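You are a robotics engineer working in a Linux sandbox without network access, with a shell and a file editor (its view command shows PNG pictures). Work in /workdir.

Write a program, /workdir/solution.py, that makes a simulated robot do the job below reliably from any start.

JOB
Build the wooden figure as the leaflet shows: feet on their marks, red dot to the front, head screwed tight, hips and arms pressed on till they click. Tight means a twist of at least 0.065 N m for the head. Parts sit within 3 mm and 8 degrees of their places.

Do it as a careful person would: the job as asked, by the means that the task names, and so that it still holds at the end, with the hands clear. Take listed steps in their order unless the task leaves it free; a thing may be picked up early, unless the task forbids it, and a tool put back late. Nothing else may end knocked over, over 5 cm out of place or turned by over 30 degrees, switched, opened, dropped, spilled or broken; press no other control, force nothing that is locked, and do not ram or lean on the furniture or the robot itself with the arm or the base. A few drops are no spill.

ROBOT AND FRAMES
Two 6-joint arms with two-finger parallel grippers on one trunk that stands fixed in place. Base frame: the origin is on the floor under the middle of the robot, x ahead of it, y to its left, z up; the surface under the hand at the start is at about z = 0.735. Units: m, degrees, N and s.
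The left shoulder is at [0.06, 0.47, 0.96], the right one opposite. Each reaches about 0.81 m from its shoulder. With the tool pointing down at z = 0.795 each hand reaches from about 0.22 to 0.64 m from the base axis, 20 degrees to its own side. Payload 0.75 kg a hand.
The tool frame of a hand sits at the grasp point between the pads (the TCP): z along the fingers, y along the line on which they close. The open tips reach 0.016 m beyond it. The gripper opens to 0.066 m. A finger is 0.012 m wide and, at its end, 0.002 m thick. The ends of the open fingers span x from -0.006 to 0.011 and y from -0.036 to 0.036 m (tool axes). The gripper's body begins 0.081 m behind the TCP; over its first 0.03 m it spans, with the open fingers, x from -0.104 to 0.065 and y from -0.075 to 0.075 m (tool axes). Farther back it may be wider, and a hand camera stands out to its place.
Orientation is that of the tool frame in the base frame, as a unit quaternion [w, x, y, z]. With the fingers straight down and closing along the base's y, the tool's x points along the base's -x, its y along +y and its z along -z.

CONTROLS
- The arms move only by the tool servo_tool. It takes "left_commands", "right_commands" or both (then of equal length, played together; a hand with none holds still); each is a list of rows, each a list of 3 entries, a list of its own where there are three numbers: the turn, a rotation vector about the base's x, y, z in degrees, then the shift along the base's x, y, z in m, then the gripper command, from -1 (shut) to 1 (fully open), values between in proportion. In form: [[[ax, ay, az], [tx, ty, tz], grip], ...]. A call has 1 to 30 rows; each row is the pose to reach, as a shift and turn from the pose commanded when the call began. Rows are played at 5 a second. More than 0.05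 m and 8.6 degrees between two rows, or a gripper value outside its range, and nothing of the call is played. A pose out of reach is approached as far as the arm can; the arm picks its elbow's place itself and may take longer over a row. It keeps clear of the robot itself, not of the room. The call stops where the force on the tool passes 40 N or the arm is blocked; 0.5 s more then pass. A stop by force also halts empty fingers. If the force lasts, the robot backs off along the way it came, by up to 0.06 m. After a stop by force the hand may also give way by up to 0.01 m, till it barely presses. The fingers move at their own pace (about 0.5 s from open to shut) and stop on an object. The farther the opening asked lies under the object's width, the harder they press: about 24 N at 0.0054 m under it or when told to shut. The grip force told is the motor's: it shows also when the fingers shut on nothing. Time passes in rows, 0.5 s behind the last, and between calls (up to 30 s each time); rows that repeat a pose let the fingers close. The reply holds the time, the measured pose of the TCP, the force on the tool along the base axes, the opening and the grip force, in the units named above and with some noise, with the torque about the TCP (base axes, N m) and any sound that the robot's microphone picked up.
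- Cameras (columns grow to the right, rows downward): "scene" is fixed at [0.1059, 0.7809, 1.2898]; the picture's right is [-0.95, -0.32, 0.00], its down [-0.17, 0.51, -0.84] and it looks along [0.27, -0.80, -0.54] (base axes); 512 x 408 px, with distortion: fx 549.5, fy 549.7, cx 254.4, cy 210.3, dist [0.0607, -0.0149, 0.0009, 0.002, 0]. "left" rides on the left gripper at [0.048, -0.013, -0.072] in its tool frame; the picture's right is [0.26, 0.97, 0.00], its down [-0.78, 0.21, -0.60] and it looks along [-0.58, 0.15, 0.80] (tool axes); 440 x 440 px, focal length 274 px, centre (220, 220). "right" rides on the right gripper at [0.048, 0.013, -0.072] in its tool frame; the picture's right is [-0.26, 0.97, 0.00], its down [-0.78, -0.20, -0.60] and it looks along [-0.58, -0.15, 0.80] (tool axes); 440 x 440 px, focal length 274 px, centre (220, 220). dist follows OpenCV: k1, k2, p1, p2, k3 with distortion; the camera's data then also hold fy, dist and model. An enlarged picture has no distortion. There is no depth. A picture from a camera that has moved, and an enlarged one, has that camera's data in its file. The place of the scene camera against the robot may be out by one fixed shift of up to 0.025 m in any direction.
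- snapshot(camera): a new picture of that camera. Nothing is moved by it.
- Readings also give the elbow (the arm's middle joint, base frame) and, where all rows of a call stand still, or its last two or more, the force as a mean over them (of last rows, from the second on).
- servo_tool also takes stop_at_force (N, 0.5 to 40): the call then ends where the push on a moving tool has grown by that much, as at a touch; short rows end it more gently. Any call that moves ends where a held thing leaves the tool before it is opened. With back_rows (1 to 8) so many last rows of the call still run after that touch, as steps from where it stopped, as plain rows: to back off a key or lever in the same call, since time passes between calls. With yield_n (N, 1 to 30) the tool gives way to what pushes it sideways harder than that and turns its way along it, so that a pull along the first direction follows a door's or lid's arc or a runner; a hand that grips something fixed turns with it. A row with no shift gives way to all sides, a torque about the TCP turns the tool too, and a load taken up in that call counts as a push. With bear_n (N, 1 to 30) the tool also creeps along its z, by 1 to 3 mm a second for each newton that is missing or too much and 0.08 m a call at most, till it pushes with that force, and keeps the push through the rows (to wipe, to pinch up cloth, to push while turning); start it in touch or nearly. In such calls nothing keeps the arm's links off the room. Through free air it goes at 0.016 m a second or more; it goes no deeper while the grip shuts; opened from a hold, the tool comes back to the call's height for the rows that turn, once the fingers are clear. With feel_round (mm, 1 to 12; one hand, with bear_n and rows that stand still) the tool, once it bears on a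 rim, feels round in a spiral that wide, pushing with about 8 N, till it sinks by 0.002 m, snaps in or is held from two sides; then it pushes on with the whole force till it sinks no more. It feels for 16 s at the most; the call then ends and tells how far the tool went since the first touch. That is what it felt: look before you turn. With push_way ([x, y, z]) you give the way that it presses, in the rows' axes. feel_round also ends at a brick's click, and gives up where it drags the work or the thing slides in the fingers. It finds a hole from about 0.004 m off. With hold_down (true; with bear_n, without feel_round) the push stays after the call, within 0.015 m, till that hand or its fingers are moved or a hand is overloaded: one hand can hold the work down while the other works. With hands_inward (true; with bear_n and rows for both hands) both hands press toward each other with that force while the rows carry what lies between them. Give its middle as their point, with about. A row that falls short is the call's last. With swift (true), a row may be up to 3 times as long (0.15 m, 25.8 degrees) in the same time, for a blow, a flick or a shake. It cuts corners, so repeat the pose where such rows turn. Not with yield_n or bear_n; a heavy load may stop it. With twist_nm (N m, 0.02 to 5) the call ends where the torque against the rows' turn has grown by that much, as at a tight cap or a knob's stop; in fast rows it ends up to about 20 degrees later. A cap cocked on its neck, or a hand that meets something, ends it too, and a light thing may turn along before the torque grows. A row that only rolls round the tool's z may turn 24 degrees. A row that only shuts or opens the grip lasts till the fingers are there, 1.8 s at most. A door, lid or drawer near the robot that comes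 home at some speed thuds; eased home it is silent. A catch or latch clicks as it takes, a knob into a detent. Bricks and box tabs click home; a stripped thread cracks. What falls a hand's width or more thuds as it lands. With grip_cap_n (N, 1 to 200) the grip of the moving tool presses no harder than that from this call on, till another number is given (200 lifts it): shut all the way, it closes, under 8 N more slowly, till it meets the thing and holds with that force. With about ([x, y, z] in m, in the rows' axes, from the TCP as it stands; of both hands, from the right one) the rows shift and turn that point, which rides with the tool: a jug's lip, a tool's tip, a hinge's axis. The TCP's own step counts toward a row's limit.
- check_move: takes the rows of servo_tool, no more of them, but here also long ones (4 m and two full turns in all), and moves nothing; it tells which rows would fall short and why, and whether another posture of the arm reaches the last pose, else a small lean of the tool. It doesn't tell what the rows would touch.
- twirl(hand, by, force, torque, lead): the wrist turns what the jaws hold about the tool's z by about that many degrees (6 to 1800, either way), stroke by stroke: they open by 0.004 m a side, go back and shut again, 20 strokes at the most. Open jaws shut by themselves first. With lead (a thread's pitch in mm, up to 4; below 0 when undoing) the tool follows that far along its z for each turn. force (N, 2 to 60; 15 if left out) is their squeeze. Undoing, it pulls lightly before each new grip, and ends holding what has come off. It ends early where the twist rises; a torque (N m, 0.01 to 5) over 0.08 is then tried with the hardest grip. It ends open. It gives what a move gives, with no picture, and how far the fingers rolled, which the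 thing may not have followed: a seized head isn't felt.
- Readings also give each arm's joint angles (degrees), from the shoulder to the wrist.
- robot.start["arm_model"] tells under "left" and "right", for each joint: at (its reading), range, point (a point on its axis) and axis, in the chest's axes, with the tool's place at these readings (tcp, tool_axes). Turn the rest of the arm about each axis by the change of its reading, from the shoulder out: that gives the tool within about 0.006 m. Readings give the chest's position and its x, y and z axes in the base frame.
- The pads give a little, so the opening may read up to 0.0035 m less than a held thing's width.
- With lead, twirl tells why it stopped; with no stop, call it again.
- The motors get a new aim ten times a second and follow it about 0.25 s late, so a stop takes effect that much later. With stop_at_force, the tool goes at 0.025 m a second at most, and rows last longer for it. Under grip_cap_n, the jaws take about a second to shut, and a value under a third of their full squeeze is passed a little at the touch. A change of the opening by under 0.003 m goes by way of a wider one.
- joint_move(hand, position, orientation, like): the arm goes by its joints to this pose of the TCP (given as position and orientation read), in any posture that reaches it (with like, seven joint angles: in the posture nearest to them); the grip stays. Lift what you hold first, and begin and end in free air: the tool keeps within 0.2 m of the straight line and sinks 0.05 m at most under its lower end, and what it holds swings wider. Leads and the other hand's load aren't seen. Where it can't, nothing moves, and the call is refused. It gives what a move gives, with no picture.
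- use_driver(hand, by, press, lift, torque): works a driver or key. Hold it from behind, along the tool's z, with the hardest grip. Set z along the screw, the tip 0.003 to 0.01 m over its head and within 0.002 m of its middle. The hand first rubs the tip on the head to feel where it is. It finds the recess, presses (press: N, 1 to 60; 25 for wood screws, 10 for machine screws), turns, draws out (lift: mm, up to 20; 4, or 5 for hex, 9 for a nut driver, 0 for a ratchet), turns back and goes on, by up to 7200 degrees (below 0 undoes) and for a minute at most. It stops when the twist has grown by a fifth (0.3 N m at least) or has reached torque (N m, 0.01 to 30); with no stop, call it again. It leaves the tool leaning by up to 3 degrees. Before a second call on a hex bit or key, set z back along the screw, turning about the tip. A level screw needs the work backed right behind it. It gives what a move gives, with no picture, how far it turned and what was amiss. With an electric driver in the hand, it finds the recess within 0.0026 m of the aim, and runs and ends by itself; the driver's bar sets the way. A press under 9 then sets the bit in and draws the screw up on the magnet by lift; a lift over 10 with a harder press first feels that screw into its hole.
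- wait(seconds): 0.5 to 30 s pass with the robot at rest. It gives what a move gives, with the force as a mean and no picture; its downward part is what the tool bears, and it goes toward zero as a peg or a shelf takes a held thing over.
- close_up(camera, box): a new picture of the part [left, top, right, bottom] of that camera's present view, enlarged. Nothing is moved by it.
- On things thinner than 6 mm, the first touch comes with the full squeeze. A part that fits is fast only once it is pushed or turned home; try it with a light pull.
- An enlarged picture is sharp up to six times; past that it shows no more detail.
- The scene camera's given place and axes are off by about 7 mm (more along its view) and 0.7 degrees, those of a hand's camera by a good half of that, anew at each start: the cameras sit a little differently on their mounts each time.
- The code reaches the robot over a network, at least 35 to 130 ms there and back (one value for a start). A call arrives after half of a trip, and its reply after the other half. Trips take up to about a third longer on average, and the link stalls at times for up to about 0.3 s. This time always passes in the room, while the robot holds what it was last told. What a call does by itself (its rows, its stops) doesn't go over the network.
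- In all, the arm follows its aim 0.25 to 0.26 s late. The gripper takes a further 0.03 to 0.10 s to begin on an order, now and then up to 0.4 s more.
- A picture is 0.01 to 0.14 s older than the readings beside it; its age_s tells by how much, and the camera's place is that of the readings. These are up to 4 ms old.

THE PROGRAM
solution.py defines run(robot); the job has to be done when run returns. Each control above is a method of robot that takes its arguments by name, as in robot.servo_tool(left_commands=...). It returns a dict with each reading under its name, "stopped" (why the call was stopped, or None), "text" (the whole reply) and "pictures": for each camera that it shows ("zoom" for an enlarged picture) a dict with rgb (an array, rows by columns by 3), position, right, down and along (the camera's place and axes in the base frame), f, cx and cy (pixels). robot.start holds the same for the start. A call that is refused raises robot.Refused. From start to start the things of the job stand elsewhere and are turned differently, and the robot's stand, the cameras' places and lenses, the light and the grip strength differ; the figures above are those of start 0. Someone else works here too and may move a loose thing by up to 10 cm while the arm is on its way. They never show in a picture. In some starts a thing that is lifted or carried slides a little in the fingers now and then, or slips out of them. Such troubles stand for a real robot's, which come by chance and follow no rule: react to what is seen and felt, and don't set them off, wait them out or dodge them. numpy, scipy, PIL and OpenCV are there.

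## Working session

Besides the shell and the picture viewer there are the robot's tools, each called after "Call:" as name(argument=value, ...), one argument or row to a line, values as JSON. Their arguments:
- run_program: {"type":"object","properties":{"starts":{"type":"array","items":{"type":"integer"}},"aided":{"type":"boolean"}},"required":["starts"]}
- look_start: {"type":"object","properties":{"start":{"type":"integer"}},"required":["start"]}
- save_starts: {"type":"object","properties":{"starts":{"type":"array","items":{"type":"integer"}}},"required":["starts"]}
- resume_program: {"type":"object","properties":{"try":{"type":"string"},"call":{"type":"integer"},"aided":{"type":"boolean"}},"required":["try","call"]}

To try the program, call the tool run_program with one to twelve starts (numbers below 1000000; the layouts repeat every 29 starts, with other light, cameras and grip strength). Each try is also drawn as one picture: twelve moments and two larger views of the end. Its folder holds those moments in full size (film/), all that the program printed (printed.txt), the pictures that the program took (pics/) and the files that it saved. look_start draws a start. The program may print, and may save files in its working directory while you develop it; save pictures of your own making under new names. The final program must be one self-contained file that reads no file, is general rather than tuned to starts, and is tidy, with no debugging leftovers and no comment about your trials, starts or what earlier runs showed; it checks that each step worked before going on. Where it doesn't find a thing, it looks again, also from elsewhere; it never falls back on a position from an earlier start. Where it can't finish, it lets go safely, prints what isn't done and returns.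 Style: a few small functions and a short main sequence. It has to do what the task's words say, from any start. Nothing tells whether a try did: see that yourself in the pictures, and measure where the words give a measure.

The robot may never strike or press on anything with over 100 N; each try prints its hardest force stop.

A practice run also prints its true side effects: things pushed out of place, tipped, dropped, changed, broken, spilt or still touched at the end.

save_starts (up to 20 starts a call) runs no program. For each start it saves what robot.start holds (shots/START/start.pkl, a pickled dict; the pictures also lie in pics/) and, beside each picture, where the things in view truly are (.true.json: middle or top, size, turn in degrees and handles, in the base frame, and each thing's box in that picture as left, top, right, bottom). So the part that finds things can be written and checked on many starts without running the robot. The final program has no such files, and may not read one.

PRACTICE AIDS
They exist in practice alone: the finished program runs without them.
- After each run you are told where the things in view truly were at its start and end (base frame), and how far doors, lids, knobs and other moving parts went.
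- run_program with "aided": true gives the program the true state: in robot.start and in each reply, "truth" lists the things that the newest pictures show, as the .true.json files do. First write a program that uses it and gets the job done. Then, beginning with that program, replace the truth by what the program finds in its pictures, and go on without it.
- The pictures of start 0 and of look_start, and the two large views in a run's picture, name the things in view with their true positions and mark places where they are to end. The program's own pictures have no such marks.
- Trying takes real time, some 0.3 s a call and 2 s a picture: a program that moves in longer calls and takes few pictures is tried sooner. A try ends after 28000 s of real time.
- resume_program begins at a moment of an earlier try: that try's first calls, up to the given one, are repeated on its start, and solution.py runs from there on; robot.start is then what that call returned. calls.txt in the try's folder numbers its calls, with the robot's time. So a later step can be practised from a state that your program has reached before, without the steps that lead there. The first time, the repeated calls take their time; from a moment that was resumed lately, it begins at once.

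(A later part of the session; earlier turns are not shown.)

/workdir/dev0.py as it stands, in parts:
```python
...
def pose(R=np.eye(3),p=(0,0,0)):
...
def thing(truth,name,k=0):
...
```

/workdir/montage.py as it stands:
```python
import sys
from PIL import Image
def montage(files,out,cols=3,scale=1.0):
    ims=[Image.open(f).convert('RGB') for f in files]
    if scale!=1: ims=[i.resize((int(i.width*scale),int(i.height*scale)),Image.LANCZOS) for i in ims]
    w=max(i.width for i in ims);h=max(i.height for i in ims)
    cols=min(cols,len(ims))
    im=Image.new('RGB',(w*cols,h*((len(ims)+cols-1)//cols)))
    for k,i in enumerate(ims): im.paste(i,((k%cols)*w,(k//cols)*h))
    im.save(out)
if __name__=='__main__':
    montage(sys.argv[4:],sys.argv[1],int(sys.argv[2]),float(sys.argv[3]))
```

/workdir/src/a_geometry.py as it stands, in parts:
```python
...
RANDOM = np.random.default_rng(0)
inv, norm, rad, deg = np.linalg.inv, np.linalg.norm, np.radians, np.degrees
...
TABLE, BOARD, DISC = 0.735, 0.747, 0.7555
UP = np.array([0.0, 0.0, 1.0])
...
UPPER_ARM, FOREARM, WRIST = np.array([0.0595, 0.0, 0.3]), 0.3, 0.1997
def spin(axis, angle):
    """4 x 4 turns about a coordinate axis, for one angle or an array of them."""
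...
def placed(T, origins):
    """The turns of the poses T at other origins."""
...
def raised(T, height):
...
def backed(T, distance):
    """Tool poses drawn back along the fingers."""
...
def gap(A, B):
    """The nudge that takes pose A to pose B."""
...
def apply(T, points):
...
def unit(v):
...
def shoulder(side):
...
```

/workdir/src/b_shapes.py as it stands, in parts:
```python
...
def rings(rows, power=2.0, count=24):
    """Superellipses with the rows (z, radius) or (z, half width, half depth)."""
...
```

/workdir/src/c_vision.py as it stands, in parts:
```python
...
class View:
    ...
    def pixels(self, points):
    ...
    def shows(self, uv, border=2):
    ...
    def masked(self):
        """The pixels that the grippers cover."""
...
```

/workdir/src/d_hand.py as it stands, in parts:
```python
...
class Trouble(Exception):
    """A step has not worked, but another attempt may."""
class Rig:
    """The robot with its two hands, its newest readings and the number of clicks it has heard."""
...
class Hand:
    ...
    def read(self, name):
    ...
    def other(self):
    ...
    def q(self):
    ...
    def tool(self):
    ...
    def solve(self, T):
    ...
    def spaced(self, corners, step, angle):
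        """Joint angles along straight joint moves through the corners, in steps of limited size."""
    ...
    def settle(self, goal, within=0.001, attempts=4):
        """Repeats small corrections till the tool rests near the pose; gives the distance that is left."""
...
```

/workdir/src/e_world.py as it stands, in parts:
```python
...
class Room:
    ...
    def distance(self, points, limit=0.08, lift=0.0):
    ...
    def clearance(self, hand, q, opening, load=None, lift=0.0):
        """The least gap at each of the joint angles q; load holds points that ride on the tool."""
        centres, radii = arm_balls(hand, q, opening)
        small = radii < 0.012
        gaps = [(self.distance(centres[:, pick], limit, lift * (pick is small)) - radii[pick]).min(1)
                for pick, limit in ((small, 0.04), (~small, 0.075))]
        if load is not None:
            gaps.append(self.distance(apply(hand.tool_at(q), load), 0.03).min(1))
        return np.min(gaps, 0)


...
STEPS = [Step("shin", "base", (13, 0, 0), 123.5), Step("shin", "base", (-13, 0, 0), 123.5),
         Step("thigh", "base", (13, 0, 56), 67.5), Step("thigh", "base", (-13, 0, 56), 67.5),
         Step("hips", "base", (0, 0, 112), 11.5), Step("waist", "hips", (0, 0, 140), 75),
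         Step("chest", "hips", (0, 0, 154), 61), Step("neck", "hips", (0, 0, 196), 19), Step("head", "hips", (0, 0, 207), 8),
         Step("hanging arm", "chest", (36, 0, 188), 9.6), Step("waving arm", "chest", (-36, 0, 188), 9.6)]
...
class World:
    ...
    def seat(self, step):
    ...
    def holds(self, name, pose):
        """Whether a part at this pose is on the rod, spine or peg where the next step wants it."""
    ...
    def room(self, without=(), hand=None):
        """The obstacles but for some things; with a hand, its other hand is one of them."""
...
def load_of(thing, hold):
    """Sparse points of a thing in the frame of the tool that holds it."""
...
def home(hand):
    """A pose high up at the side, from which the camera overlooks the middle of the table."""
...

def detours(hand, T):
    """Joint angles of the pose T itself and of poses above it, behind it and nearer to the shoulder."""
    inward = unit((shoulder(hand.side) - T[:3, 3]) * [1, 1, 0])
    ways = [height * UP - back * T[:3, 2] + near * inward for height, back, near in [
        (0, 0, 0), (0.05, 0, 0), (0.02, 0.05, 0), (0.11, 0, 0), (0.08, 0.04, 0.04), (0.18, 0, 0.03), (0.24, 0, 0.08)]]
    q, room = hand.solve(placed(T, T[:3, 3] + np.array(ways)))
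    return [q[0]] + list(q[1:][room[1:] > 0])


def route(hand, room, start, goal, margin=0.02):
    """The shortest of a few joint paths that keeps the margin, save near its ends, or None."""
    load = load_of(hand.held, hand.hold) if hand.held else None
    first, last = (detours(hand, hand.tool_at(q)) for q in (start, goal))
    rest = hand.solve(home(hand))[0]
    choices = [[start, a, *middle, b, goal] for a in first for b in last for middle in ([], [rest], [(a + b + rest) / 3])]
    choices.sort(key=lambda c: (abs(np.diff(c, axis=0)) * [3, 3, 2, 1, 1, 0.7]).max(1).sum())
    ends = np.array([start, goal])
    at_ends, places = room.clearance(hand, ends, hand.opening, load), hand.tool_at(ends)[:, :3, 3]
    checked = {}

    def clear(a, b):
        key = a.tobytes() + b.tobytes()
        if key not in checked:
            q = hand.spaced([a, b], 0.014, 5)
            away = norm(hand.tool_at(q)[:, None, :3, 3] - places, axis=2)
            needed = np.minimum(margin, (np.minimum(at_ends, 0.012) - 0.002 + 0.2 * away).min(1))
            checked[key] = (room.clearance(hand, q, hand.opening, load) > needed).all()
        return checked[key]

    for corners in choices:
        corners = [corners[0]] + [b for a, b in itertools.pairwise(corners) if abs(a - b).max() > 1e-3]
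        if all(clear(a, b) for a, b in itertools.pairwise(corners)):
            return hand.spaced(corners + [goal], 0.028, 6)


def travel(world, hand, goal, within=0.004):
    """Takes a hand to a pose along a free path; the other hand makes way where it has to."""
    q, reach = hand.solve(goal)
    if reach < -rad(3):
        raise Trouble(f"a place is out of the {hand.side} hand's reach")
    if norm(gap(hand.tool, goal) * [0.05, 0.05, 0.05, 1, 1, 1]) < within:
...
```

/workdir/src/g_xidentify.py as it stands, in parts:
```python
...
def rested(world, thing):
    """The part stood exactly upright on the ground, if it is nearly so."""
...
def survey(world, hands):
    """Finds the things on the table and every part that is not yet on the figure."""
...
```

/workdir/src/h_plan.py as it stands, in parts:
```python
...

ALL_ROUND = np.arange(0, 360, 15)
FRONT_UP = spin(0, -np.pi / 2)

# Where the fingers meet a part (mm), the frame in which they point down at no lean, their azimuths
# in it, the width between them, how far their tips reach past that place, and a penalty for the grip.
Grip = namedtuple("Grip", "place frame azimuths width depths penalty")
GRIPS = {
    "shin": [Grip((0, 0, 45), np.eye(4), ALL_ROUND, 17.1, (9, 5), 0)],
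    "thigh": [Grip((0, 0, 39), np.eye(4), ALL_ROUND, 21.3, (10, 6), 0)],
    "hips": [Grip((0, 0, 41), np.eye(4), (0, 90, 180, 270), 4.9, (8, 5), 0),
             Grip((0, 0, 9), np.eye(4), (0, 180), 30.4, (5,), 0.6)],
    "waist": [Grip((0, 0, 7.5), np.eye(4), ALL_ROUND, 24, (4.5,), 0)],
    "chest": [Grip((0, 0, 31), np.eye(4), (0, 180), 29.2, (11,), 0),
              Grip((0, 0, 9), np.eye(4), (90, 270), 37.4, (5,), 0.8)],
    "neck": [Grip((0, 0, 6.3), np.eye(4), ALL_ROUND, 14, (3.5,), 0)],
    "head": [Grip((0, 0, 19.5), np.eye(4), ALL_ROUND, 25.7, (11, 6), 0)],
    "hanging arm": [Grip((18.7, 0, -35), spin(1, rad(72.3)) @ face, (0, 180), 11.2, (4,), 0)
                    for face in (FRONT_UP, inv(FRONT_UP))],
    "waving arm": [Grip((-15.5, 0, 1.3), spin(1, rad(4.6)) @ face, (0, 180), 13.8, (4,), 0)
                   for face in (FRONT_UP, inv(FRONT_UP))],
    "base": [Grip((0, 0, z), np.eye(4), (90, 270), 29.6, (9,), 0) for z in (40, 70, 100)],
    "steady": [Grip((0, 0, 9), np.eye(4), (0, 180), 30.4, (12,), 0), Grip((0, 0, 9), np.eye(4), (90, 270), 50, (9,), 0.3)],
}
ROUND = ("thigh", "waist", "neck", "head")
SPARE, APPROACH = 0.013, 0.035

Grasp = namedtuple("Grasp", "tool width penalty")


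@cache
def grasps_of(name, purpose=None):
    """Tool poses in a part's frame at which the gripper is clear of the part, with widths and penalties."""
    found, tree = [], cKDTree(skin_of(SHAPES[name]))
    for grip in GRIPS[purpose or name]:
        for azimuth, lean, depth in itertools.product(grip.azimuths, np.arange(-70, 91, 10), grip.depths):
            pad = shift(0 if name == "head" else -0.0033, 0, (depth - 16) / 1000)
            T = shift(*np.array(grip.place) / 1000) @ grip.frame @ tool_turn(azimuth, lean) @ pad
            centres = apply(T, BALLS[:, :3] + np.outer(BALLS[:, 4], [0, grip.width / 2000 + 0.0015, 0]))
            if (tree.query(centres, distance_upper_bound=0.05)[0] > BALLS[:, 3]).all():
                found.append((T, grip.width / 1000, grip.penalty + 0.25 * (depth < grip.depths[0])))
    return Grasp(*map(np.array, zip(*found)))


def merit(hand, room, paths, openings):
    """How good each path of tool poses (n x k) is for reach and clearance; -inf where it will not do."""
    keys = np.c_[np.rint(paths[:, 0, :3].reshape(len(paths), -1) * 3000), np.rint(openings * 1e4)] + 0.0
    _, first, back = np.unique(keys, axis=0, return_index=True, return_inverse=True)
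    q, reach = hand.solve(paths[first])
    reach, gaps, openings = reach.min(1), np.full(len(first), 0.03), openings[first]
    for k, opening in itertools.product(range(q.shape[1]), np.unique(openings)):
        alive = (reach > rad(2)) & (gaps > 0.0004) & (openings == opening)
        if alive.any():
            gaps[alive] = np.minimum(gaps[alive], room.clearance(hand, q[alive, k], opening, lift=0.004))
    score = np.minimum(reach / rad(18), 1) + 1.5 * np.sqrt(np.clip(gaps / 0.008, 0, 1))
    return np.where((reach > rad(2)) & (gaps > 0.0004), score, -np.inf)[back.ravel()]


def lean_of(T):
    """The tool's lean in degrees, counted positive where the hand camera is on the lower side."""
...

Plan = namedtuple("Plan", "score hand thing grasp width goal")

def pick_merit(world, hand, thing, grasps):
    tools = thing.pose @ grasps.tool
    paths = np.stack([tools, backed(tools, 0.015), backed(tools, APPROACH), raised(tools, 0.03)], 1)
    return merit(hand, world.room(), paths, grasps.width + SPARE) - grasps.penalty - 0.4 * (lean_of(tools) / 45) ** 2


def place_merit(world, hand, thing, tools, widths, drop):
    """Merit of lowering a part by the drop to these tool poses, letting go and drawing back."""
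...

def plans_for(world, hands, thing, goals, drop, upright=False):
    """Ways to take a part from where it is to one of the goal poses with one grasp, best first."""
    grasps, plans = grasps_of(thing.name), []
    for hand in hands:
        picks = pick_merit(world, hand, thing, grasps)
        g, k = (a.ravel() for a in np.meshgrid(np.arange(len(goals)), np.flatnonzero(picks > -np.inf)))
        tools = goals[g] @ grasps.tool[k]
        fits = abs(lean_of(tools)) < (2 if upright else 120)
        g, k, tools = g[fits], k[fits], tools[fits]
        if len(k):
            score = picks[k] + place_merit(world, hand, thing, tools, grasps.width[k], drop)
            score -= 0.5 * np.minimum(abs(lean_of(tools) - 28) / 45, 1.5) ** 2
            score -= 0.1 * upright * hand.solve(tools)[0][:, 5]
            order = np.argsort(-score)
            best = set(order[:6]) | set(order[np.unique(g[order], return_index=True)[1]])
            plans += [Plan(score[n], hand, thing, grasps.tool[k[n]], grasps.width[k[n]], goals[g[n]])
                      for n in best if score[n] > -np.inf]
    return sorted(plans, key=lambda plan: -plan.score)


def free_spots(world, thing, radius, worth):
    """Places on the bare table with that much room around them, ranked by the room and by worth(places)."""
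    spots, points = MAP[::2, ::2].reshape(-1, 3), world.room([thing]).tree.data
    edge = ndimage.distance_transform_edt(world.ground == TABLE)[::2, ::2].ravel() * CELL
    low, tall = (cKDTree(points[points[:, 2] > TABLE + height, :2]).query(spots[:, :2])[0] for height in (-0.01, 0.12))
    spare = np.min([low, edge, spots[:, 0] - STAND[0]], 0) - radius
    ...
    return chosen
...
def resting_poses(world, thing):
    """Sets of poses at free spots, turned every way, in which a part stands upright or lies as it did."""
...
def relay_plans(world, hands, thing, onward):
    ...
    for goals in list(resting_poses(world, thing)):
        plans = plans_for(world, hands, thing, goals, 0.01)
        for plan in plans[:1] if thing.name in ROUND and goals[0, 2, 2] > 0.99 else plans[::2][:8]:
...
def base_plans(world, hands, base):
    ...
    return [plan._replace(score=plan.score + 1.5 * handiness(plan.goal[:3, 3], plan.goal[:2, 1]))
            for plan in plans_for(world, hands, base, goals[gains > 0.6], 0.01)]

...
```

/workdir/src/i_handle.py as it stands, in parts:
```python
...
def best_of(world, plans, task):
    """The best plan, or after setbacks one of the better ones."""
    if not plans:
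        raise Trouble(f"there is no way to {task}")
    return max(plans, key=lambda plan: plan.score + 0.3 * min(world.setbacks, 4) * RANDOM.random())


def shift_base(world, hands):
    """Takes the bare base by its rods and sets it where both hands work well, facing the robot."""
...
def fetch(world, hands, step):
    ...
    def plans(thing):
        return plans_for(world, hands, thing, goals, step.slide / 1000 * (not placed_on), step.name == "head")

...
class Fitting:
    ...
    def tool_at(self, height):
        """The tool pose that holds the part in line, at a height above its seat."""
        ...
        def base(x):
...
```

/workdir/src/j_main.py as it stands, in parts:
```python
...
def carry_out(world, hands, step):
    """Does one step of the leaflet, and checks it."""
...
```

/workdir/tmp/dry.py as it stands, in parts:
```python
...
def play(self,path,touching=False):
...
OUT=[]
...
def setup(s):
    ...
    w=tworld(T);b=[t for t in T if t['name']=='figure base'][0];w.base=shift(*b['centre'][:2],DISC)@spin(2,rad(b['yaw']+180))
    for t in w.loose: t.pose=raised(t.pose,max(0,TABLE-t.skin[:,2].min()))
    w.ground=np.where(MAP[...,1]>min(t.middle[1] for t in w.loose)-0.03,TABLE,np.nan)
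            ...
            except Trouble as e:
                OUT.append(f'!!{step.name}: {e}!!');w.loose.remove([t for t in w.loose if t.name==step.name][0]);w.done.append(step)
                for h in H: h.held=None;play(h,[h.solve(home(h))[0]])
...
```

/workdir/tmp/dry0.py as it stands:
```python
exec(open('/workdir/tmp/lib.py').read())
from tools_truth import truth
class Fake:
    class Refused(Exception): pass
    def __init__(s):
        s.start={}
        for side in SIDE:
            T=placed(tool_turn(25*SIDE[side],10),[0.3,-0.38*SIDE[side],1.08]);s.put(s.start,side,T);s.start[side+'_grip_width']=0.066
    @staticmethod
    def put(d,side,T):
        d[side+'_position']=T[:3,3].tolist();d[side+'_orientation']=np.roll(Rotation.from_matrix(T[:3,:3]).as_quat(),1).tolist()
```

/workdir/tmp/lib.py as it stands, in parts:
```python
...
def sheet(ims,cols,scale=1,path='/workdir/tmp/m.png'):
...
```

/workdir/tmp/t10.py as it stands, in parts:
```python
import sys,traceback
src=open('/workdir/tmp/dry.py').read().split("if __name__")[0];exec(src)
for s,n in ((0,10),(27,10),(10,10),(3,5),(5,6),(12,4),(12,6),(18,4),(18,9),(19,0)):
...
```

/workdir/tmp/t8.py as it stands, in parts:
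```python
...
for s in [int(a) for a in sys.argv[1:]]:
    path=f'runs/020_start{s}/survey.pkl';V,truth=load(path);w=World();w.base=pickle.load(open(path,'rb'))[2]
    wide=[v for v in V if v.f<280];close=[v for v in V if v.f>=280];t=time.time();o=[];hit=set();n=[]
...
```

```bash
cd /workdir; python3 - <<'EOF'
def sub(path,a,b,n=1):
    s=open(path).read();assert s.count(a)>=1,(path,a);open(path,'w').write(s.replace(a,b) if n==0 else s.replace(a,b,n))
s=open('src/h_plan.py').read()
i,j=s.index('ALL_ROUND = '),s.index('ROUND = ("thigh"')
s=s[:i]+'''ALL_ROUND = np.arange(0, 360, 15)

# Where the fingers meet a part (mm), the frame in which they point down at no lean, their azimuths in it, the width
# between them, how far their tips reach past that place, and a penalty; from 1 on, the grip only serves on the table.
Grip = namedtuple("Grip", "place frame azimuths width depths penalty")


def limb_grips(*rows):
    """Grips on a flat arm from its front and back, from the rows (x, z, slope of the limb, width, penalty)."""
    return [Grip((x, 0, z), spin(1, rad(slope)) @ spin(0, rad(face)), (0, 180), width, (4,), penalty)
            for x, z, slope, width, penalty in rows for face in (-90, 90)]


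GRIPS = {
    "shin": [Grip((0, 0, 45), np.eye(4), ALL_ROUND, 17.1, (9, 5), 0)],
    "thigh": [Grip((0, 0, 39), np.eye(4), ALL_ROUND, 21.3, (10, 6), 0)],
    "hips": [Grip((0, 0, 41), np.eye(4), (0, 90, 180, 270), 4.9, (8, 5), 0),
             Grip((0, 0, 9), np.eye(4), (0, 180), 30.4, (5,), 0.6), Grip((0, 0, 9), np.eye(4), (90, 270), 50, (6,), 1),
             Grip((0, 0, 72), np.eye(4), (0, 90, 180, 270), 4.9, (4,), 1)],
    "waist": [Grip((0, 0, 7.5), np.eye(4), ALL_ROUND, 24, (4.5,), 0)],
    "chest": [Grip((0, 0, 31), np.eye(4), (0, 180), 29.2, (11,), 0), Grip((0, 0, 11), np.eye(4), (90, 270), 38.5, (5,), 0.8)],
    "neck": [Grip((0, 0, 6.3), np.eye(4), ALL_ROUND, 14, (3.5,), 0)],
    "head": [Grip((0, 0, 19.5), np.eye(4), ALL_ROUND, 25.7, (11, 6), 0)],
    "hanging arm": limb_grips((18.7, -35, 72.3, 11.2, 0), (13, -17, 72.3, 13.8, 1), (22.7, -54, 81.6, 11.8, 1)),
    "waving arm": limb_grips((-15.5, 1.3, 4.6, 13.8, 0), (-31, 2.6, 4.6, 12.2, 1), (-51.2, 13.1, 53, 11.8, 1)),
    "base": [Grip((0, 0, z), np.eye(4), (90, 270), 29.6, (9,), 0) for z in (40, 70, 100)],
    "steady": [Grip((0, 0, 9), np.eye(4), (0, 180), 30.4, (12,), 0), Grip((0, 0, 9), np.eye(4), (90, 270), 50, (9,), 0.3)],
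}
'''+s[j:]
s=s.replace('np.arange(-70, 91, 10)','np.arange(-150, 151, 10)')
s=s.replace('''    paths = np.stack([tools, backed(tools, 0.015), backed(tools, APPROACH), raised(tools, 0.03)], 1)
''','''    paths = np.stack([tools, backed(tools, 0.015), backed(tools, APPROACH), raised(tools, 0.03)], 1)
''')
s=s.replace('''    for k, opening in itertools.product(range(q.shape[1]), np.unique(openings)):
        alive = (reach > rad(2)) & (gaps > 0.0004) & (openings == opening)
''','''    gaps[WRIST * -paths[first, 0, 2, 2] + paths[first, 0, 2, 3] < TABLE + 0.046] = 0
    for k, opening in itertools.product(range(q.shape[1]), np.unique(openings)):
        alive = (reach > rad(2)) & (gaps > 0.0004) & (openings == opening)
''')
i,j=s.index('def plans_for'),s.index('def free_spots')
s=s[:i]+'''def plans_for(world, hands, thing, goals, step=None):
    """Ways to take a part with one grasp to the goal poses, on the table or for a step, best first."""
    grasps, plans, screwed = grasps_of(thing.name), [], step is not None and step.name == "head"
    for hand in hands:
        picks = pick_merit(world, hand, thing, grasps)
        usable = (picks > -np.inf) & (grasps.penalty < (1 if step else 2))
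        g, k = (a.ravel() for a in np.meshgrid(np.arange(len(goals)), np.flatnonzero(usable)))
        tools = goals[g] @ grasps.tool[k]
        fits = abs(lean_of(tools)) < (2 if screwed else 120)
        g, k, tools = g[fits], k[fits], tools[fits]
        if len(k):
            score = picks[k] + place_merit(world, hand, thing, tools, grasps.width[k], step.slide / 1000 if step else 0.01)
            score -= 0.5 * np.minimum(abs(lean_of(tools) - 28) / 45, 1.5) ** 2 + 0.1 * screwed * hand.solve(tools)[0][:, 5]
            order = np.argsort(-score)
            best = set(order[:6]) | set(order[np.unique(g[order], return_index=True)[1]])
            plans += [Plan(score[n], hand, thing, grasps.tool[k[n]], grasps.width[k[n]], goals[g[n]])
                      for n in best if score[n] > -np.inf]
    return sorted(plans, key=lambda plan: -plan.score)


'''+s[j:]
s=s.replace('plans_for(world, hands, thing, goals, 0.01)','plans_for(world, hands, thing, goals)').replace('goals[gains > 0.6], 0.01)','goals[gains > 0.6])')
open('src/h_plan.py','w').write(s)
sub('src/i_handle.py','step.slide / 1000 * (not placed_on), step.name == "head")','step)')
sub('tmp/dry.py','''    for t in w.loose: t.pose''','''    w.loose=[rested(w,t) for t in w.loose]
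    for t in w.loose: t.pose''')
sub('tmp/dry.py','''OUT.append(f'!!{step.name}: {e}!!');''','''import traceback;OUT.append(f'!!{step.name}: {e} {[f.name for f in traceback.extract_tb(e.__traceback__)][2:-1]}!!');''')
EOF
(python3 tmp/dry.py $(seq 0 2 28) > tmp/d0.txt 2>&1 & python3 tmp/dry.py $(seq 1 2 28) > tmp/d1.txt 2>&1; wait); sort -n tmp/d0.txt tmp/d1.txt | sed -E 's/ (shi|thi|hip|wai|che|nec|hea)[LR][45]\.[0-9]//g'
```

```text
0 25s n0.431 bas>L4.3(0.29,0.09,0 n0.443) hipR3.0 !!hips: there is no free path for the right hand ['approach']!! hea>R4.6 hanL3.0 !!hanging arm: there is no free path for the left hand ['fetch', 'pick', 'pick']!! !!waving arm: there is no way to bring the waving arm to the figure ['fetch']!!
1 18s n0.487 thiL3.3 hea>R4.7 hanL1.9 !!hanging arm: there is no free path for the left hand ['fetch', 'pick', 'pick']!! wavR3.7
2 27s n0.524 bas>L4.7(0.30,0.06,0 n0.475) hea>R4.3 hanL3.0 wavR3.5
3 40s n0.447 bas>L4.7(0.30,0.08,0 n0.460) !!shin: there is no way to bring the shin to the figure ['fetch']!! !!hips: there is no free path for the left hand ['fetch', 'pick', 'pick']!! waiL3.8 cheR3.8 - hea>R4.4 hanL3.0 wav>R3.4 wavR3.7
4 36s n0.585 bas>L3.3(0.25,0.01,0 n0.502) shi>L3.9 hanL3.0 wavL2.2
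5 22s n0.427 hipR3.3 !!chest: there is no way to bring the chest to the figure ['fetch']!! necR2.8 hea>R4.8 hanL2.9 wavR3.7
6 18s n0.504 bas>L4.6(0.35,0.06,0 n0.505) shiL3.2 waiR3.9 necR3.4 hea>R4.8 hanL3.0 wavR3.5
7 25s n0.536 bas>L4.0(0.37,0.08,0 n0.501) necR3.1 hea>R4.8 hanL3.0 wavR3.7
8 23s n0.549 bas>L3.7(0.38,0.08,0 n0.504) shiL3.7 hipR3.2 che>R4.6 necR3.1 hea>R4.7 hanL3.0 wavR3.7
9 29s n0.556 bas>L4.7(0.32,0.07,0 n0.474) waiR3.9 cheR3.4 necR3.5 hea>R4.5 han>L2.9 hanL2.9 wavR3.7
10 25s n0.404 bas>L4.2(0.31,0.10,0 n0.443) necL3.7 hea>R4.5 hanL3.0 !!waving arm: there is no way to bring the waving arm to the figure ['fetch']!!
11 25s n0.543 bas>L4.1(0.36,0.06,0 n0.508) shiR3.2 cheR2.3 necR3.5 hea>R4.8 !!head: there is no free path for the left hand ['approach']!! han>L3.0 hanL3.0 wavR3.7
12 30s n0.499 hip>R2.4 hipR2.7 che>R3.0 cheL3.0 necL3.8 hea>R4.8 hanL3.0 wavR3.5
13 24s n0.624 bas>L4.5(0.30,0.04,0 n0.496) waiL3.9 hea>R4.4 hanL3.0 wavR3.5
14 25s n0.556 bas>L4.4(0.36,0.07,0 n0.503) necR3.7 hea>R4.8 han>L3.0 hanL3.0 wavR3.7
15 27s n0.579 bas>L4.7(0.30,0.06,0 n0.475) shi>L4.7 thiR3.9 hipL3.4 waiR3.0 che>R3.6 !!head: there is no way to bring the head to the figure ['fetch']!! hanL2.6 wavR3.7
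16 20s n0.499 bas>L3.9(0.38,0.08,0 n0.505) che>L3.9 hea>R4.6 hanL3.0 wavL3.2 !!waving arm: there is no free path for the left hand ['fetch', 'pick', 'pick']!!
17 24s n0.549 bas>L4.7(0.31,0.03,0 n0.504) shi>L4.2 necL3.6 hea>R4.1 hanL3.0 wavR3.7
18 54s n0.562 bas>L0.5(0.43,0.11,0 n0.519) hip>R3.4 !!hips: there is no free path for the right hand ['fetch', 'set_down']!! cheL3.9 necL3.9 hea>R4.8 hanL3.0 wavR3.7
19 63s n0.559 bas>R4.7(0.34,-0.05,0 n0.503) shi>L3.8 shiL3.8 !!shin: there is no way to bring the shin to the figure ['fetch']!! hanL3.0 wavR3.4
20 24s n0.507 bas>L4.7(0.30,0.08,0 n0.460) shiL3.6 hea>R4.3 han>L3.0 hanL3.0 wavR3.7
21 18s n0.626 bas>L4.4(0.30,0.10,0 n0.444) cheR3.7 necR3.7 hea>R4.2 hanL2.8 wavR3.7
22 17s n0.499 hea>R4.8 hanL3.0 wavR3.7
23 8s n0.554 bas>R4.7(0.31,-0.07,0 n0.476) !!there is no free path for the right hand!!
24 24s n0.515 bas>R4.7(0.32,-0.04,0 n0.503) hanL3.0 wavR3.0
25 29s n0.534 bas>L4.7(0.34,0.05,0 n0.504) !!hips: there is no free path for the right hand ['fetch', 'pick', 'pick']!! !!waist: there is no free path for the left hand ['fetch', 'pick', 'pick']!! !!chest: there is no way to bring the chest to the figure ['fetch']!! hea>R3.8 heaL3.8 han>L3.0 hanL3.0 wavR3.7
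26 23s n0.498 bas>L4.7(0.31,0.05,0 n0.492) !!hips: there is no free path for the right hand ['fetch', 'pick', 'pick']!! waiR3.9 hea>R4.2 hanL3.0 wavR3.7
27 32s n0.562 bas>L3.5(0.39,0.09,0 n0.503) che>R4.7 necR3.0 hea>R4.8 han>L3.0 hanL3.0 wavR3.7
28 23s n0.538 bas>L4.7(0.31,-0.04,0 n0.497) shiR3.1 han>L3.0 hanL3.0 -
```

```bash
cd /workdir
cat > tmp/t10.py <<'EOF'
import sys,traceback
src=open('/workdir/tmp/dry.py').read().split("if __name__")[0];exec(src)
_route=route
def route(hand,room,start,goal,margin=0.02):
    r=_route(hand,room,start,goal,margin)
    if r is None and margin<0.01:
        load=load_of(hand.held,hand.hold) if hand.held else None
        print('  NOROUTE',hand.side,'start',deg(start),'goal',deg(goal),'ends',room.clearance(hand,np.array([start,goal]),hand.opening,load)*1e3,'op',hand.opening)
        for q in (start,goal):
            D=detours(hand,hand.tool_at(q));print('    T',hand.tool_at(q)[:3,3],hand.tool_at(q)[:3,2],'detours',len(D),[round(room.clearance(hand,hand.spaced([q,d],0.014,5),hand.opening,load).min()*1e3,1) for d in D[1:]])
    return r
for s in [int(a) for a in sys.argv[1:]]:
    rig=Rig(Fake());H=rig.hands;w=setup(s);print('==',s)
    try:
        shift_base(w,H)
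        for step in STEPS: carry_out(w,H,step)
    except Trouble as e: print(OUT[-1],e)
EOF
python3 tmp/t10.py 0 1 23 25 26 16 11
```

```text
== 0
  NOROUTE right start [  48.74   61.94   41.23  -22.86   58.27 -126.32] goal [ 77.22  52.91  32.49 -29.21  87.66  76.63] ends [ 1.66 16.04] op 0.003
    T [ 0.54 -0.02  0.8 ] [ 0.47  0.03 -0.88] detours 7 [np.float64(0.4), np.float64(1.0), np.float64(1.2), np.float64(1.2), np.float64(0.9), np.float64(0.7)]
    T [0.29 0.09 0.94] [ 0.5  -0.   -0.87] detours 2 [np.float64(27.9)]
hipR3.0 there is no free path for the right hand
== 1
  NOROUTE left start [ -51.84   26.83   57.64    0.     95.52 -110.  ] goal [-41.46  22.14 116.45  -0.    41.42  44.24] ends [20.1   0.41] op 0.0242
    T [0.36 0.09 1.03] [ 0.  0. -1.] detours 4 [np.float64(28.2), np.float64(28.2), np.float64(28.2)]
    T [0.33 0.23 0.79] [ 0. -0. -1.] detours 7 [np.float64(-10.1), np.float64(-10.7), np.float64(-12.1), np.float64(-4.8), np.float64(-10.5), np.float64(-8.9)]
hanL1.9 there is no free path for the left hand
== 23
  NOROUTE right start [ 60.69  36.85  69.32 -18.91  64.38  65.51] goal [ 65.47  24.31  93.08 -22.03  56.05  76.83] ends [26.36  8.59] op 0.0276
    T [ 0.38 -0.02  0.89] [ 0.34  0.01 -0.94] detours 7 [np.float64(27.5), np.float64(24.0), np.float64(28.2), np.float64(24.6), np.float64(27.9), np.float64(27.6)]
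    T [ 0.31 -0.07  0.88] [ 0.34 -0.   -0.94] detours 7 [np.float64(7.2), np.float64(5.4), np.float64(6.7), np.float64(0.8), np.float64(7.5), np.float64(7.2)]
bas>R4.7(0.31,-0.07,0 n0.476) there is no free path for the right hand
== 25
  NOROUTE right start [ 73.39  17.24 116.39 -89.95  21.36 109.11] goal [  34.24   22.4   109.17   12.82   50.67 -107.1 ] ends [28.2   6.14] op 0.0179
    T [ 0.27 -0.01  0.89] [ 0.54  0.54 -0.64] detours 7 [np.float64(28.2), np.float64(28.2), np.float64(28.2), np.float64(28.2), np.float64(28.2), np.float64(28.2)]
    T [ 0.36 -0.22  0.82] [-0.12  0.13 -0.98] detours 7 [np.float64(5.7), np.float64(5.5), np.float64(4.3), np.float64(2.4), np.float64(5.6), np.float64(6.0)]
hipR4.5 there is no free path for the right hand
== 26
  NOROUTE right start [ 93.29  42.19  69.99 -51.34  78.35 109.28] goal [34.48 42.35 72.5  -7.51 57.63 43.09] ends [28.2   6.14] op 0.0179
    T [0.18 0.05 0.9 ] [ 0.77 -0.   -0.64] detours 7 [np.float64(28.2), np.float64(28.2), np.float64(28.2), np.float64(28.2), np.float64(28.2), np.float64(28.2)]
    T [ 0.52 -0.18  0.82] [ 0.17 -0.02 -0.98] detours 7 [np.float64(5.9), np.float64(5.8), np.float64(5.5), np.float64(4.8), np.float64(6.2), np.float64(5.4)]
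hipR4.5 there is no free path for the right hand
== 16
  NOROUTE left start [ -79.41   26.7   118.79   90.74   77.91 -126.98] goal [-60.33  54.87  53.29  -0.    71.85  64.07] ends [28.2   5.43] op 0.0268
    T [0.32 0.13 0.92] [ 0.98  0.05 -0.17] detours 7 [np.float64(28.2), np.float64(28.2), np.float64(28.2), np.float64(28.2), np.float64(28.2), np.float64(28.2)]
    T [ 0.34 -0.02  0.79] [-0. -0. -1.] detours 7 [np.float64(-1.1), np.float64(-3.6), np.float64(-2.7), np.float64(-12.9), np.float64(-2.9), np.float64(-7.7)]
wavL3.2 there is no free path for the left hand
== 11
  NOROUTE left start [ -66.46   46.28   70.5    -0.     63.22 -156.46] goal [ -53.81   31.97   52.73   -0.     95.3  -143.81] ends [16.54 16.97] op 0.0237
    T [ 0.27 -0.01  0.79] [-0.  0. -1.] detours 7 [np.float64(7.2), np.float64(7.7), np.float64(8.0), np.float64(7.8), np.float64(7.0), np.float64(6.9)]
    T [0.36 0.06 1.01] [-0.  0. -1.] detours 4 [np.float64(28.2), np.float64(28.2), np.float64(28.2)]
heaL4.9 there is no free path for the left hand
```

```bash
cd /workdir; python3 - <<'EOF'
def sub(path,a,b,n=1):
    s=open(path).read();assert s.count(a)>=1,(path,a);open(path,'w').write(s.replace(a,b) if n==0 else s.replace(a,b,n))
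s=open('src/e_world.py').read()
i=s.index('def detours')
s=s[:i]+'''def detours(hand, T):
    """Joint angles of poses above the pose T, behind it, nearer to the shoulder, and up and aside."""
    inward = unit((shoulder(hand.side) - T[:3, 3]) * [1, 1, 0])
    ways = [height * UP - back * T[:3, 2] + near * inward for height, back, near in [
        (0.05, 0, 0), (0.02, 0.05, 0), (0.11, 0, 0), (0, 0.12, 0), (0.08, 0.04, 0.04), (0.18, 0, 0.03), (0.24, 0, 0.08)]]
    q, room = hand.solve(placed(T, T[:3, 3] + np.vstack([ways, rings([(0.05, 0.05), (0.15, 0.08)], count=6)])))
    return list(q[room > 0])


def route(hand, room, start, goal, opening, load=None):
    """The shortest of a few joint paths that keeps a margin, save near its ends, or None."""
    ends, rest = np.array([start, goal]), hand.solve(home(hand))[0]
    at_ends, places = room.clearance(hand, ends, opening, load), hand.tool_at(ends)[:, :3, 3]
    checked = {}

    def clear(a, b, margin):
        key = a.tobytes() + b.tobytes()
        if key not in checked:
            q = hand.spaced([a, b], 0.014, 5)
            away = norm(hand.tool_at(q)[:, None, :3, 3] - places, axis=2)
            gaps = room.clearance(hand, q, opening, load)
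            checked[key] = gaps[gaps <= (np.minimum(at_ends, 0.012) - 0.002 + 0.2 * away).min(1)].min(initial=1)
        return checked[key] > margin

    for margin in (0.02, 0.009, 0.003):
        if clear(start, goal, margin):
            return hand.spaced([start, goal], 0.028, 6)
        first, last = ([q] + [d for d in detours(hand, hand.tool_at(q)) if clear(q, d, margin)] for q in ends)
        choices = [[a, *middle, b] for a in first for b in last for middle in ([], [rest], [(a + b + rest) / 3])]
        choices.sort(key=lambda c: (abs(np.diff([start, *c, goal], axis=0)) * [3, 3, 2, 1, 1, 0.7]).max(1).sum())
        for corners in choices:
            if all(clear(a, b, margin) for a, b in itertools.pairwise(corners)):
                return hand.spaced([start, *corners, goal], 0.028, 6)


def travel(world, hand, goal, within=0.004):
    """Takes a hand to a pose along a free path; the other hand makes way where it has to."""
    q, reach = hand.solve(goal)
    if reach < -rad(3):
        raise Trouble(f"a place is out of the {hand.side} hand's reach")
    if norm(gap(hand.tool, goal) * [0.05, 0.05, 0.05, 1, 1, 1]) < within:
        return
    load = load_of(hand.held, hand.hold) if hand.held else None
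    path = route(hand, world.room([hand.held], hand), hand.q, q, hand.opening, load)
    if path is None and not hand.other.held and abs(goal - home(hand)).max() > 0:
        travel_home(world, hand.other)
        path = route(hand, world.room([hand.held], hand), hand.q, q, hand.opening, load)
    if path is None:
        raise Trouble(f"there is no free path for the {hand.side} hand")
    hand.play(path)
    if hand.settle(goal, within) > within + 0.008:
        raise Trouble(f"the {hand.side} hand did not get to its place")


def travel_home(world, hand):
    travel(world, hand, home(hand), 0.025)
'''
s=s.replace('''        gaps = [(self.distance(centres[:, pick], limit, lift * (pick is small)) - radii[pick]).min(1)
                for pick, limit in ((small, 0.04), (~small, 0.075))]
''','''        gaps = [(self.distance(centres[:, small], 0.04, lift) - radii[small]).min(1),
                (self.distance(centres[:, ~small], 0.078) - radii[~small] - 0.003).min(1)]
''')
open('src/e_world.py','w').write(s)
sub('src/i_handle.py','''    if not plans:
        raise Trouble(f"there is no way to {task}")
    return max(plans, key=lambda plan: plan.score + 0.3 * min(world.setbacks, 4) * RANDOM.random())
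''','''    for plan in sorted(plans, key=lambda plan: -plan.score + 0.3 * world.setbacks * RANDOM.random())[:30]:
        if passable(world, plan):
            return plan
    raise Trouble(f"there is no way to {task}")
''')
sub('src/i_handle.py','"""The best plan, or after setbacks one of the better ones."""','"""The best passable plan, or after setbacks one of the better ones."""')
sub('src/h_plan.py','''def free_spots''','''def passable(world, plan):
    """Whether the hand has free paths to the part, and with the part to above its goal."""
    hand, thing, start = plan.hand, plan.thing, plan.thing.pose @ plan.grasp
    stops = home(hand), backed(start, APPROACH), raised(start, 0.03), raised(plan.goal @ plan.grasp, plan.drop + 0.016)
    q, load = hand.solve(np.array(stops))[0], load_of(thing, inv(plan.grasp))
    return route(hand, world.room(), q[0], q[1], plan.width + SPARE) is not None and (
        world.holds(thing.name, thing.pose) or route(hand, world.room([thing]), q[2], q[3], plan.width, load) is not None)


def free_spots''')
sub('src/h_plan.py','"score hand thing grasp width goal"','"score hand thing grasp width goal drop"')
sub('src/h_plan.py','''    for hand in hands:
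        picks''','''    drop = step.slide / 1000 if step else 0.006
    for hand in hands:
        picks''')
sub('src/h_plan.py','grasps.width[k], step.slide / 1000 if step else 0.01)','grasps.width[k], drop)')
sub('src/h_plan.py','goals[g[n]])','goals[g[n]], drop)')
EOF
(python3 tmp/dry.py $(seq 0 2 28) > tmp/d0.txt 2>&1 & python3 tmp/dry.py $(seq 1 2 28) > tmp/d1.txt 2>&1; wait); sort -n tmp/d0.txt tmp/d1.txt | sed -E 's/ (shi|thi|hip|wai|che|nec|hea|han|wav)[LR][345]\.[0-9]//g'
```

```text
0 27s n0.431 bas>L4.3(0.29,0.09,0 n0.443) !!hips: there is no way to put the hips on ['fetch']!! hea>R4.6 hanL2.7 !!waving arm: there is no way to bring the waving arm to the figure ['fetch']!!
1 26s n0.487 hea>R4.6 han>L3.0
2 31s n0.524 bas>L4.7(0.30,0.06,0 n0.475) hea>R4.3
3 38s n0.447 bas>L4.7(0.30,0.08,0 n0.460) !!shin: there is no way to bring the shin to the figure ['fetch']!! - hea>R4.4 wav>R3.2
4 49s n0.585 bas>L3.3(0.25,0.01,0 n0.502) shi>L3.4 !!thigh: there is no free path for the right hand ['approach', 'watch']!! wavL1.8
5 27s n0.427 !!chest: there is no way to bring the chest to the figure ['fetch']!! necR2.8 hea>R4.8 hanL2.5
6 25s n0.504 bas>L4.6(0.35,0.06,0 n0.505) hea>R4.8
7 31s n0.536 bas>L4.0(0.37,0.08,0 n0.501) hea>R4.8
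8 29s n0.549 bas>L3.7(0.38,0.08,0 n0.504) che>R4.6 hea>R4.7
9 38s n0.556 bas>L4.7(0.32,0.07,0 n0.474) cheR2.9 hea>R4.5 han>L2.9 hanL2.9
10 31s n0.404 bas>L4.2(0.31,0.10,0 n0.443) hea>R4.5 !!waving arm: there is no way to bring the waving arm to the figure ['fetch']!!
11 33s n0.543 bas>L4.1(0.36,0.06,0 n0.508) cheR2.3 hea>R4.8 han>L3.0
12 35s n0.499 hip>R1.9 che>R3.0 hea>R4.6
13 31s n0.624 bas>L4.5(0.30,0.04,0 n0.496) hea>R4.4
14 31s n0.556 bas>L4.4(0.36,0.07,0 n0.503) hea>R4.8 han>L3.0
15 33s n0.579 bas>L4.7(0.30,0.06,0 n0.475) shi>L4.7 waiR2.7 che>R3.6 !!head: there is no way to bring the head to the figure ['fetch']!! hanL2.6
16 24s n0.499 bas>L3.9(0.38,0.08,0 n0.505) che>L3.9 hea>R4.6
17 34s n0.549 bas>L4.7(0.31,0.03,0 n0.504) shi>L4.2 hea>R4.1
18 72s n0.562 bas>L0.5(0.43,0.11,0 n0.519) !!hips: there is no way to bring the hips to the figure ['fetch']!! hea>R4.8
19 62s n0.559 bas>R4.7(0.34,-0.05,0 n0.503) shi>L3.8 !!shin: there is no way to bring the shin to the figure ['fetch']!!
20 33s n0.507 bas>L4.7(0.30,0.08,0 n0.460) hea>R4.3 han>L3.0
21 29s n0.626 bas>L4.4(0.30,0.10,0 n0.444) hea>R4.2 hanL2.8
22 23s n0.499 hea>R4.8
23 23s n0.554 bas>R4.7(0.31,-0.07,0 n0.476)
24 25s n0.515 bas>R4.7(0.32,-0.04,0 n0.503)
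25 30s n0.534 bas>L4.7(0.34,0.05,0 n0.504) !!chest: there is no way to bring the chest to the figure ['fetch']!! hea>R3.8 han>L3.0
26 25s n0.498 bas>L4.7(0.31,0.05,0 n0.492) hea>R4.2
27 36s n0.562 bas>L3.5(0.39,0.09,0 n0.503) che>R4.7 hea>R4.8 han>L3.0
28 33s n0.538 bas>L4.7(0.31,-0.04,0 n0.497) shi>L4.2 han>L3.0 -
```

```bash
cd /workdir; python3 montage.py tmp/m.png 3 1.0 shots/{10,3,5,19,25,15}/pics/000_scene.png
cat > tmp/t10.py <<'EOF'
import sys,traceback
src=open('/workdir/tmp/dry.py').read().split("if __name__")[0];exec(src)
for s,n in ((0,10),(10,10),(0,4),(3,0),(5,6),(25,6),(15,8),(18,4),(19,0)):
    rig=Rig(Fake());H=rig.hands;w=setup(s);shift_base(w,H);step=STEPS[n]
    w.done=STEPS[:n];w.loose=[t for t in w.loose if t.name in [x.name for x in STEPS[n:]]]
    for t in [t for t in w.loose if t.name==step.name]:
        g=grasps_of(t.name);print(s,t.name,t.middle,'z',t.pose[:3,2],'x',t.pose[:3,0],'base',w.base[:2,3],'spots',len(list(resting_poses(w,t))))
        for h in H:
            p=pick_merit(w,h,t,g);ok=p>-np.inf
            q=place_merit(w,h,t,w.seat(step)@g.tool,g.width,step.slide/1000)
            T=t.pose@g.tool;qq,reach=h.solve(T);k=np.flatnonzero((reach>0)&(abs(lean_of(T))<80));c=np.array([w.room().clearance(h,qq[[j]],g.width[j]+SPARE,lift=.004)[0] for j in k[:400]]+[-1])
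            print('   ',h.side,'pick',ok.sum(),p.max().round(2),'leans',np.unique(lean_of(T[ok]).round())[:12],'place',(q>-np.inf).sum(),'both',(p+q).max().round(2),'reach',len(k),'bestclear %.1f'%(c.max()*1e3))
EOF
python3 tmp/t10.py
```

```text
0 waving arm [ 0.25 -0.03  0.74] z [ 0.67 -0.74  0.  ] x [0.74 0.67 0.  ] base [0.29 0.09] spots 8
    left pick 0 -inf leans [] place 66 both -inf reach 88 bestclear -7.7
    right pick 0 -inf leans [] place 113 both -inf reach 76 bestclear -7.7
10 waving arm [ 0.26 -0.01  0.74] z [ 0.48 -0.87  0.  ] x [0.87 0.48 0.  ] base [0.31 0.1 ] spots 8
    left pick 0 -inf leans [] place 71 both -inf reach 96 bestclear -2.6
    right pick 0 -inf leans [] place 102 both -inf reach 68 bestclear -2.6
0 hips [ 0.54 -0.02  0.77] z [-0.85 -0.06  0.53] x [ 0.07 -1.    0.  ] base [0.29 0.09] spots 16
    left pick 4 0.17 leans [-60.  59.  60.] place 182 both 2.6 reach 54 bestclear 6.2
    right pick 28 1.08 leans [-48. -38. -28. -18.  18.  28.  38.  48.  58.  59.  68.] place 109 both 3.07 reach 99 bestclear 6.2
3 shin [0.35 0.27 0.78] z [0. 0. 1.] x [-0.37  0.93  0.  ] base [0.3  0.08] spots 8
    left pick 460 2.37 leans [-60. -50. -40. -30. -20. -10.   0.  10.  20.  30.  40.  50.] place 172 both 4.7 reach 671 bestclear 6.9
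    right pick 0 -inf leans [] place 32 both -inf reach 0 bestclear -1000.0
3 shin [0.42 0.2  0.75] z [0.98 0.19 0.03] x [-0.19  0.98  0.  ] base [0.3  0.08] spots 16
    left pick 5 2.02 leans [-32. -22.  22.  28.  32.] place 170 both -inf reach 313 bestclear 6.6
    right pick 0 -inf leans [] place 32 both -inf reach 0 bestclear -1000.0
5 chest [0.52 0.03 0.75] z [ 0.99 -0.    0.16] x [0. 1. 0.] base [0.33 0.14] spots 16
    left pick 0 -inf leans [] place 36 both -inf reach 7 bestclear -9.3
    right pick 0 -inf leans [] place 16 both -inf reach 0 bestclear -1000.0
25 chest [ 0.53 -0.07  0.77] z [0. 0. 1.] x [-0.81  0.59  0.  ] base [0.34 0.05] spots 8
    left pick 0 -inf leans [] place 31 both -inf reach 8 bestclear -1.1
    right pick 0 -inf leans [] place 27 both -inf reach 3 bestclear -22.9
15 head [ 0.51 -0.25  0.76] z [0. 0. 1.] x [0. 1. 0.] base [0.3  0.06] spots 8
    left pick 0 -inf leans [] place 664 both -inf reach 0 bestclear -1000.0
    right pick 424 2.41 leans [-50. -40. -30. -20. -10.   0.  10.  20.  30.  40.  50.  60.] place 378 both 4.81 reach 536 bestclear 7.4
18 hips [ 0.59 -0.13  0.78] z [-0.7   0.21  0.68] x [-0.29 -0.96  0.  ] base [0.43 0.11] spots 16
    left pick 0 -inf leans [] place 163 both -inf reach 0 bestclear -1000.0
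    right pick 23 0.9 leans [-70. -64. -59. -54. -50. -48. -47. -37. -27. -17.  17.  27.] place 51 both -inf reach 93 bestclear 6.2
19 shin [0.45 0.06 0.75] z [-0.79  0.62  0.03] x [-0.62 -0.79  0.  ] base [ 0.34 -0.05] spots 16
    left pick 12 1.89 leans [-28. -18.  -8.   2.   8.  12.  18.  28.  48.] place 150 both -inf reach 314 bestclear 6.6
    right pick 0 -inf leans [] place 102 both -inf reach 111 bestclear -3.2
19 shin [0.38 0.07 0.75] z [-0.66  0.75  0.03] x [-0.75 -0.66  0.  ] base [ 0.34 -0.05] spots 16
    left pick 6 2.12 leans [-22. -12.   2.   8.  18.] place 158 both -inf reach 356 bestclear 6.6
    right pick 0 -inf leans [] place 102 both -inf reach 125 bestclear 0.4
```

View /workdir/tmp/m.png

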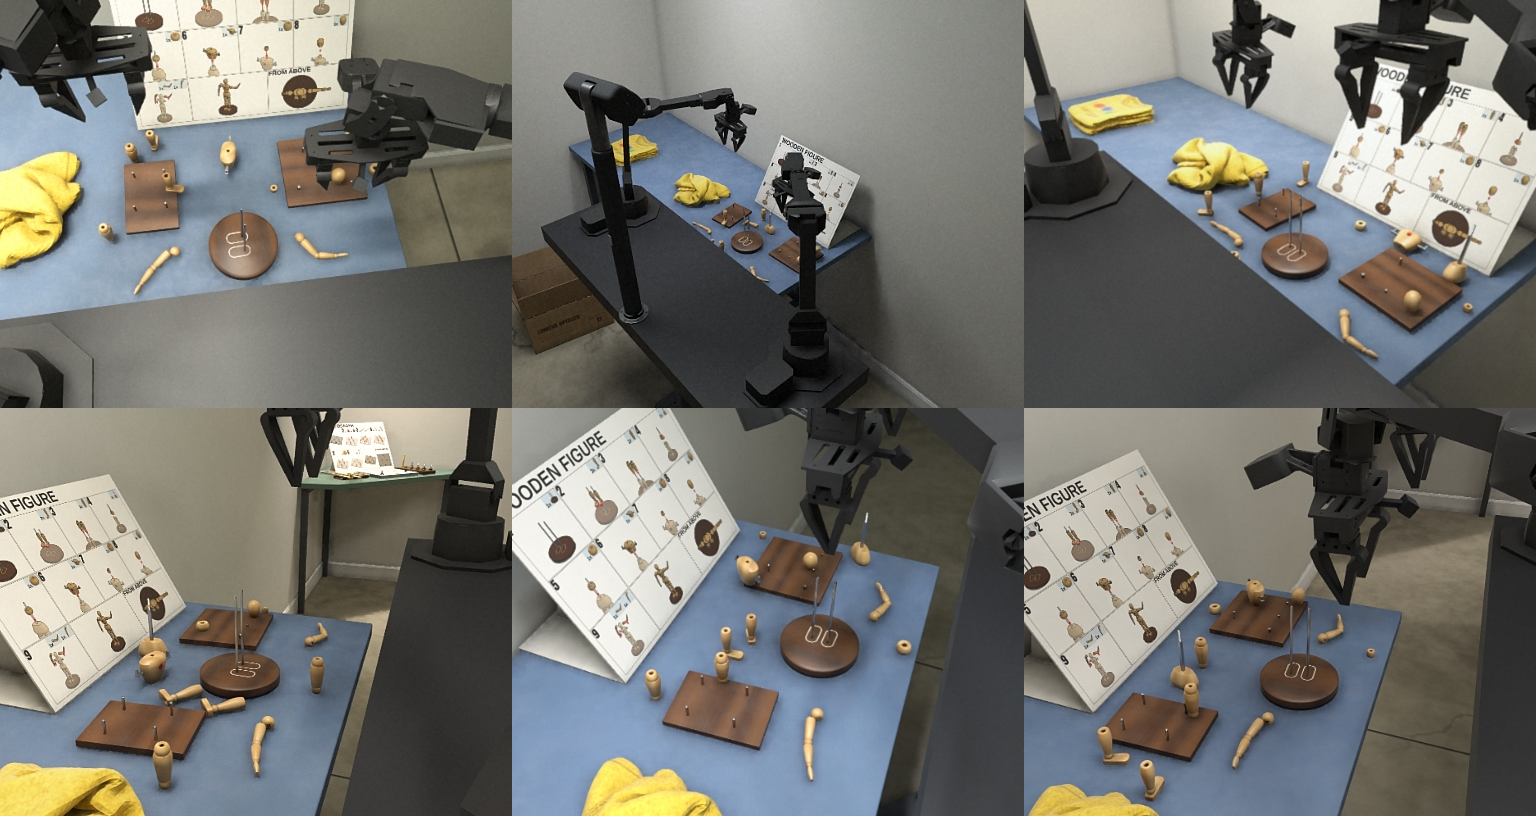

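```bash
cd /workdir; cat > tmp/t11.py <<'EOF'
exec(open('/workdir/tmp/lib.py').read())
rows=[];ims=[]
for s in (0,1,4,5,6):
    V,_=load(f'runs/020_start{s}/survey.pkl')
    for v in [v for v in V if v.f<280]:
        P=np.c_[np.full(60,.17),np.linspace(-.25,.3,60),np.full(60,.83)];X=apply(inv(v.camera),P);uv=v.pixels(P)
        ok=v.shows(uv,25)&(X[:,2]>0);ok[ok]=~cv2.dilate(v.masked.astype(np.uint8),np.ones((31,31),np.uint8))[uv[ok,1].astype(int),uv[ok,0].astype(int)].astype(bool)
        if ok.sum()>8:
            im=v.rgb.copy()
            for (x,z),c in (((.17,.83),(255,0,0)),((.16,.83),(0,255,0)),((.17,.80),(255,255,0)),((.17,.78),(0,255,255))):
                for u in v.pixels(np.c_[np.full(60,x),P[:,1],np.full(60,z)])[ok]: cv2.circle(im,tuple(np.rint(u).astype(int)),1,c,-1)
            cv2.putText(im,str(v.camera[:3,3]),(5,15),0,.5,(255,255,255));ims.append((v.camera[0,3],im))
ims.sort(key=lambda a:a[0]);print(len(ims));sheet([ims[k][1] for k in np.linspace(0,len(ims)-1,6).astype(int)],3)
EOF
python3 tmp/t11.py
```

```text
45
```

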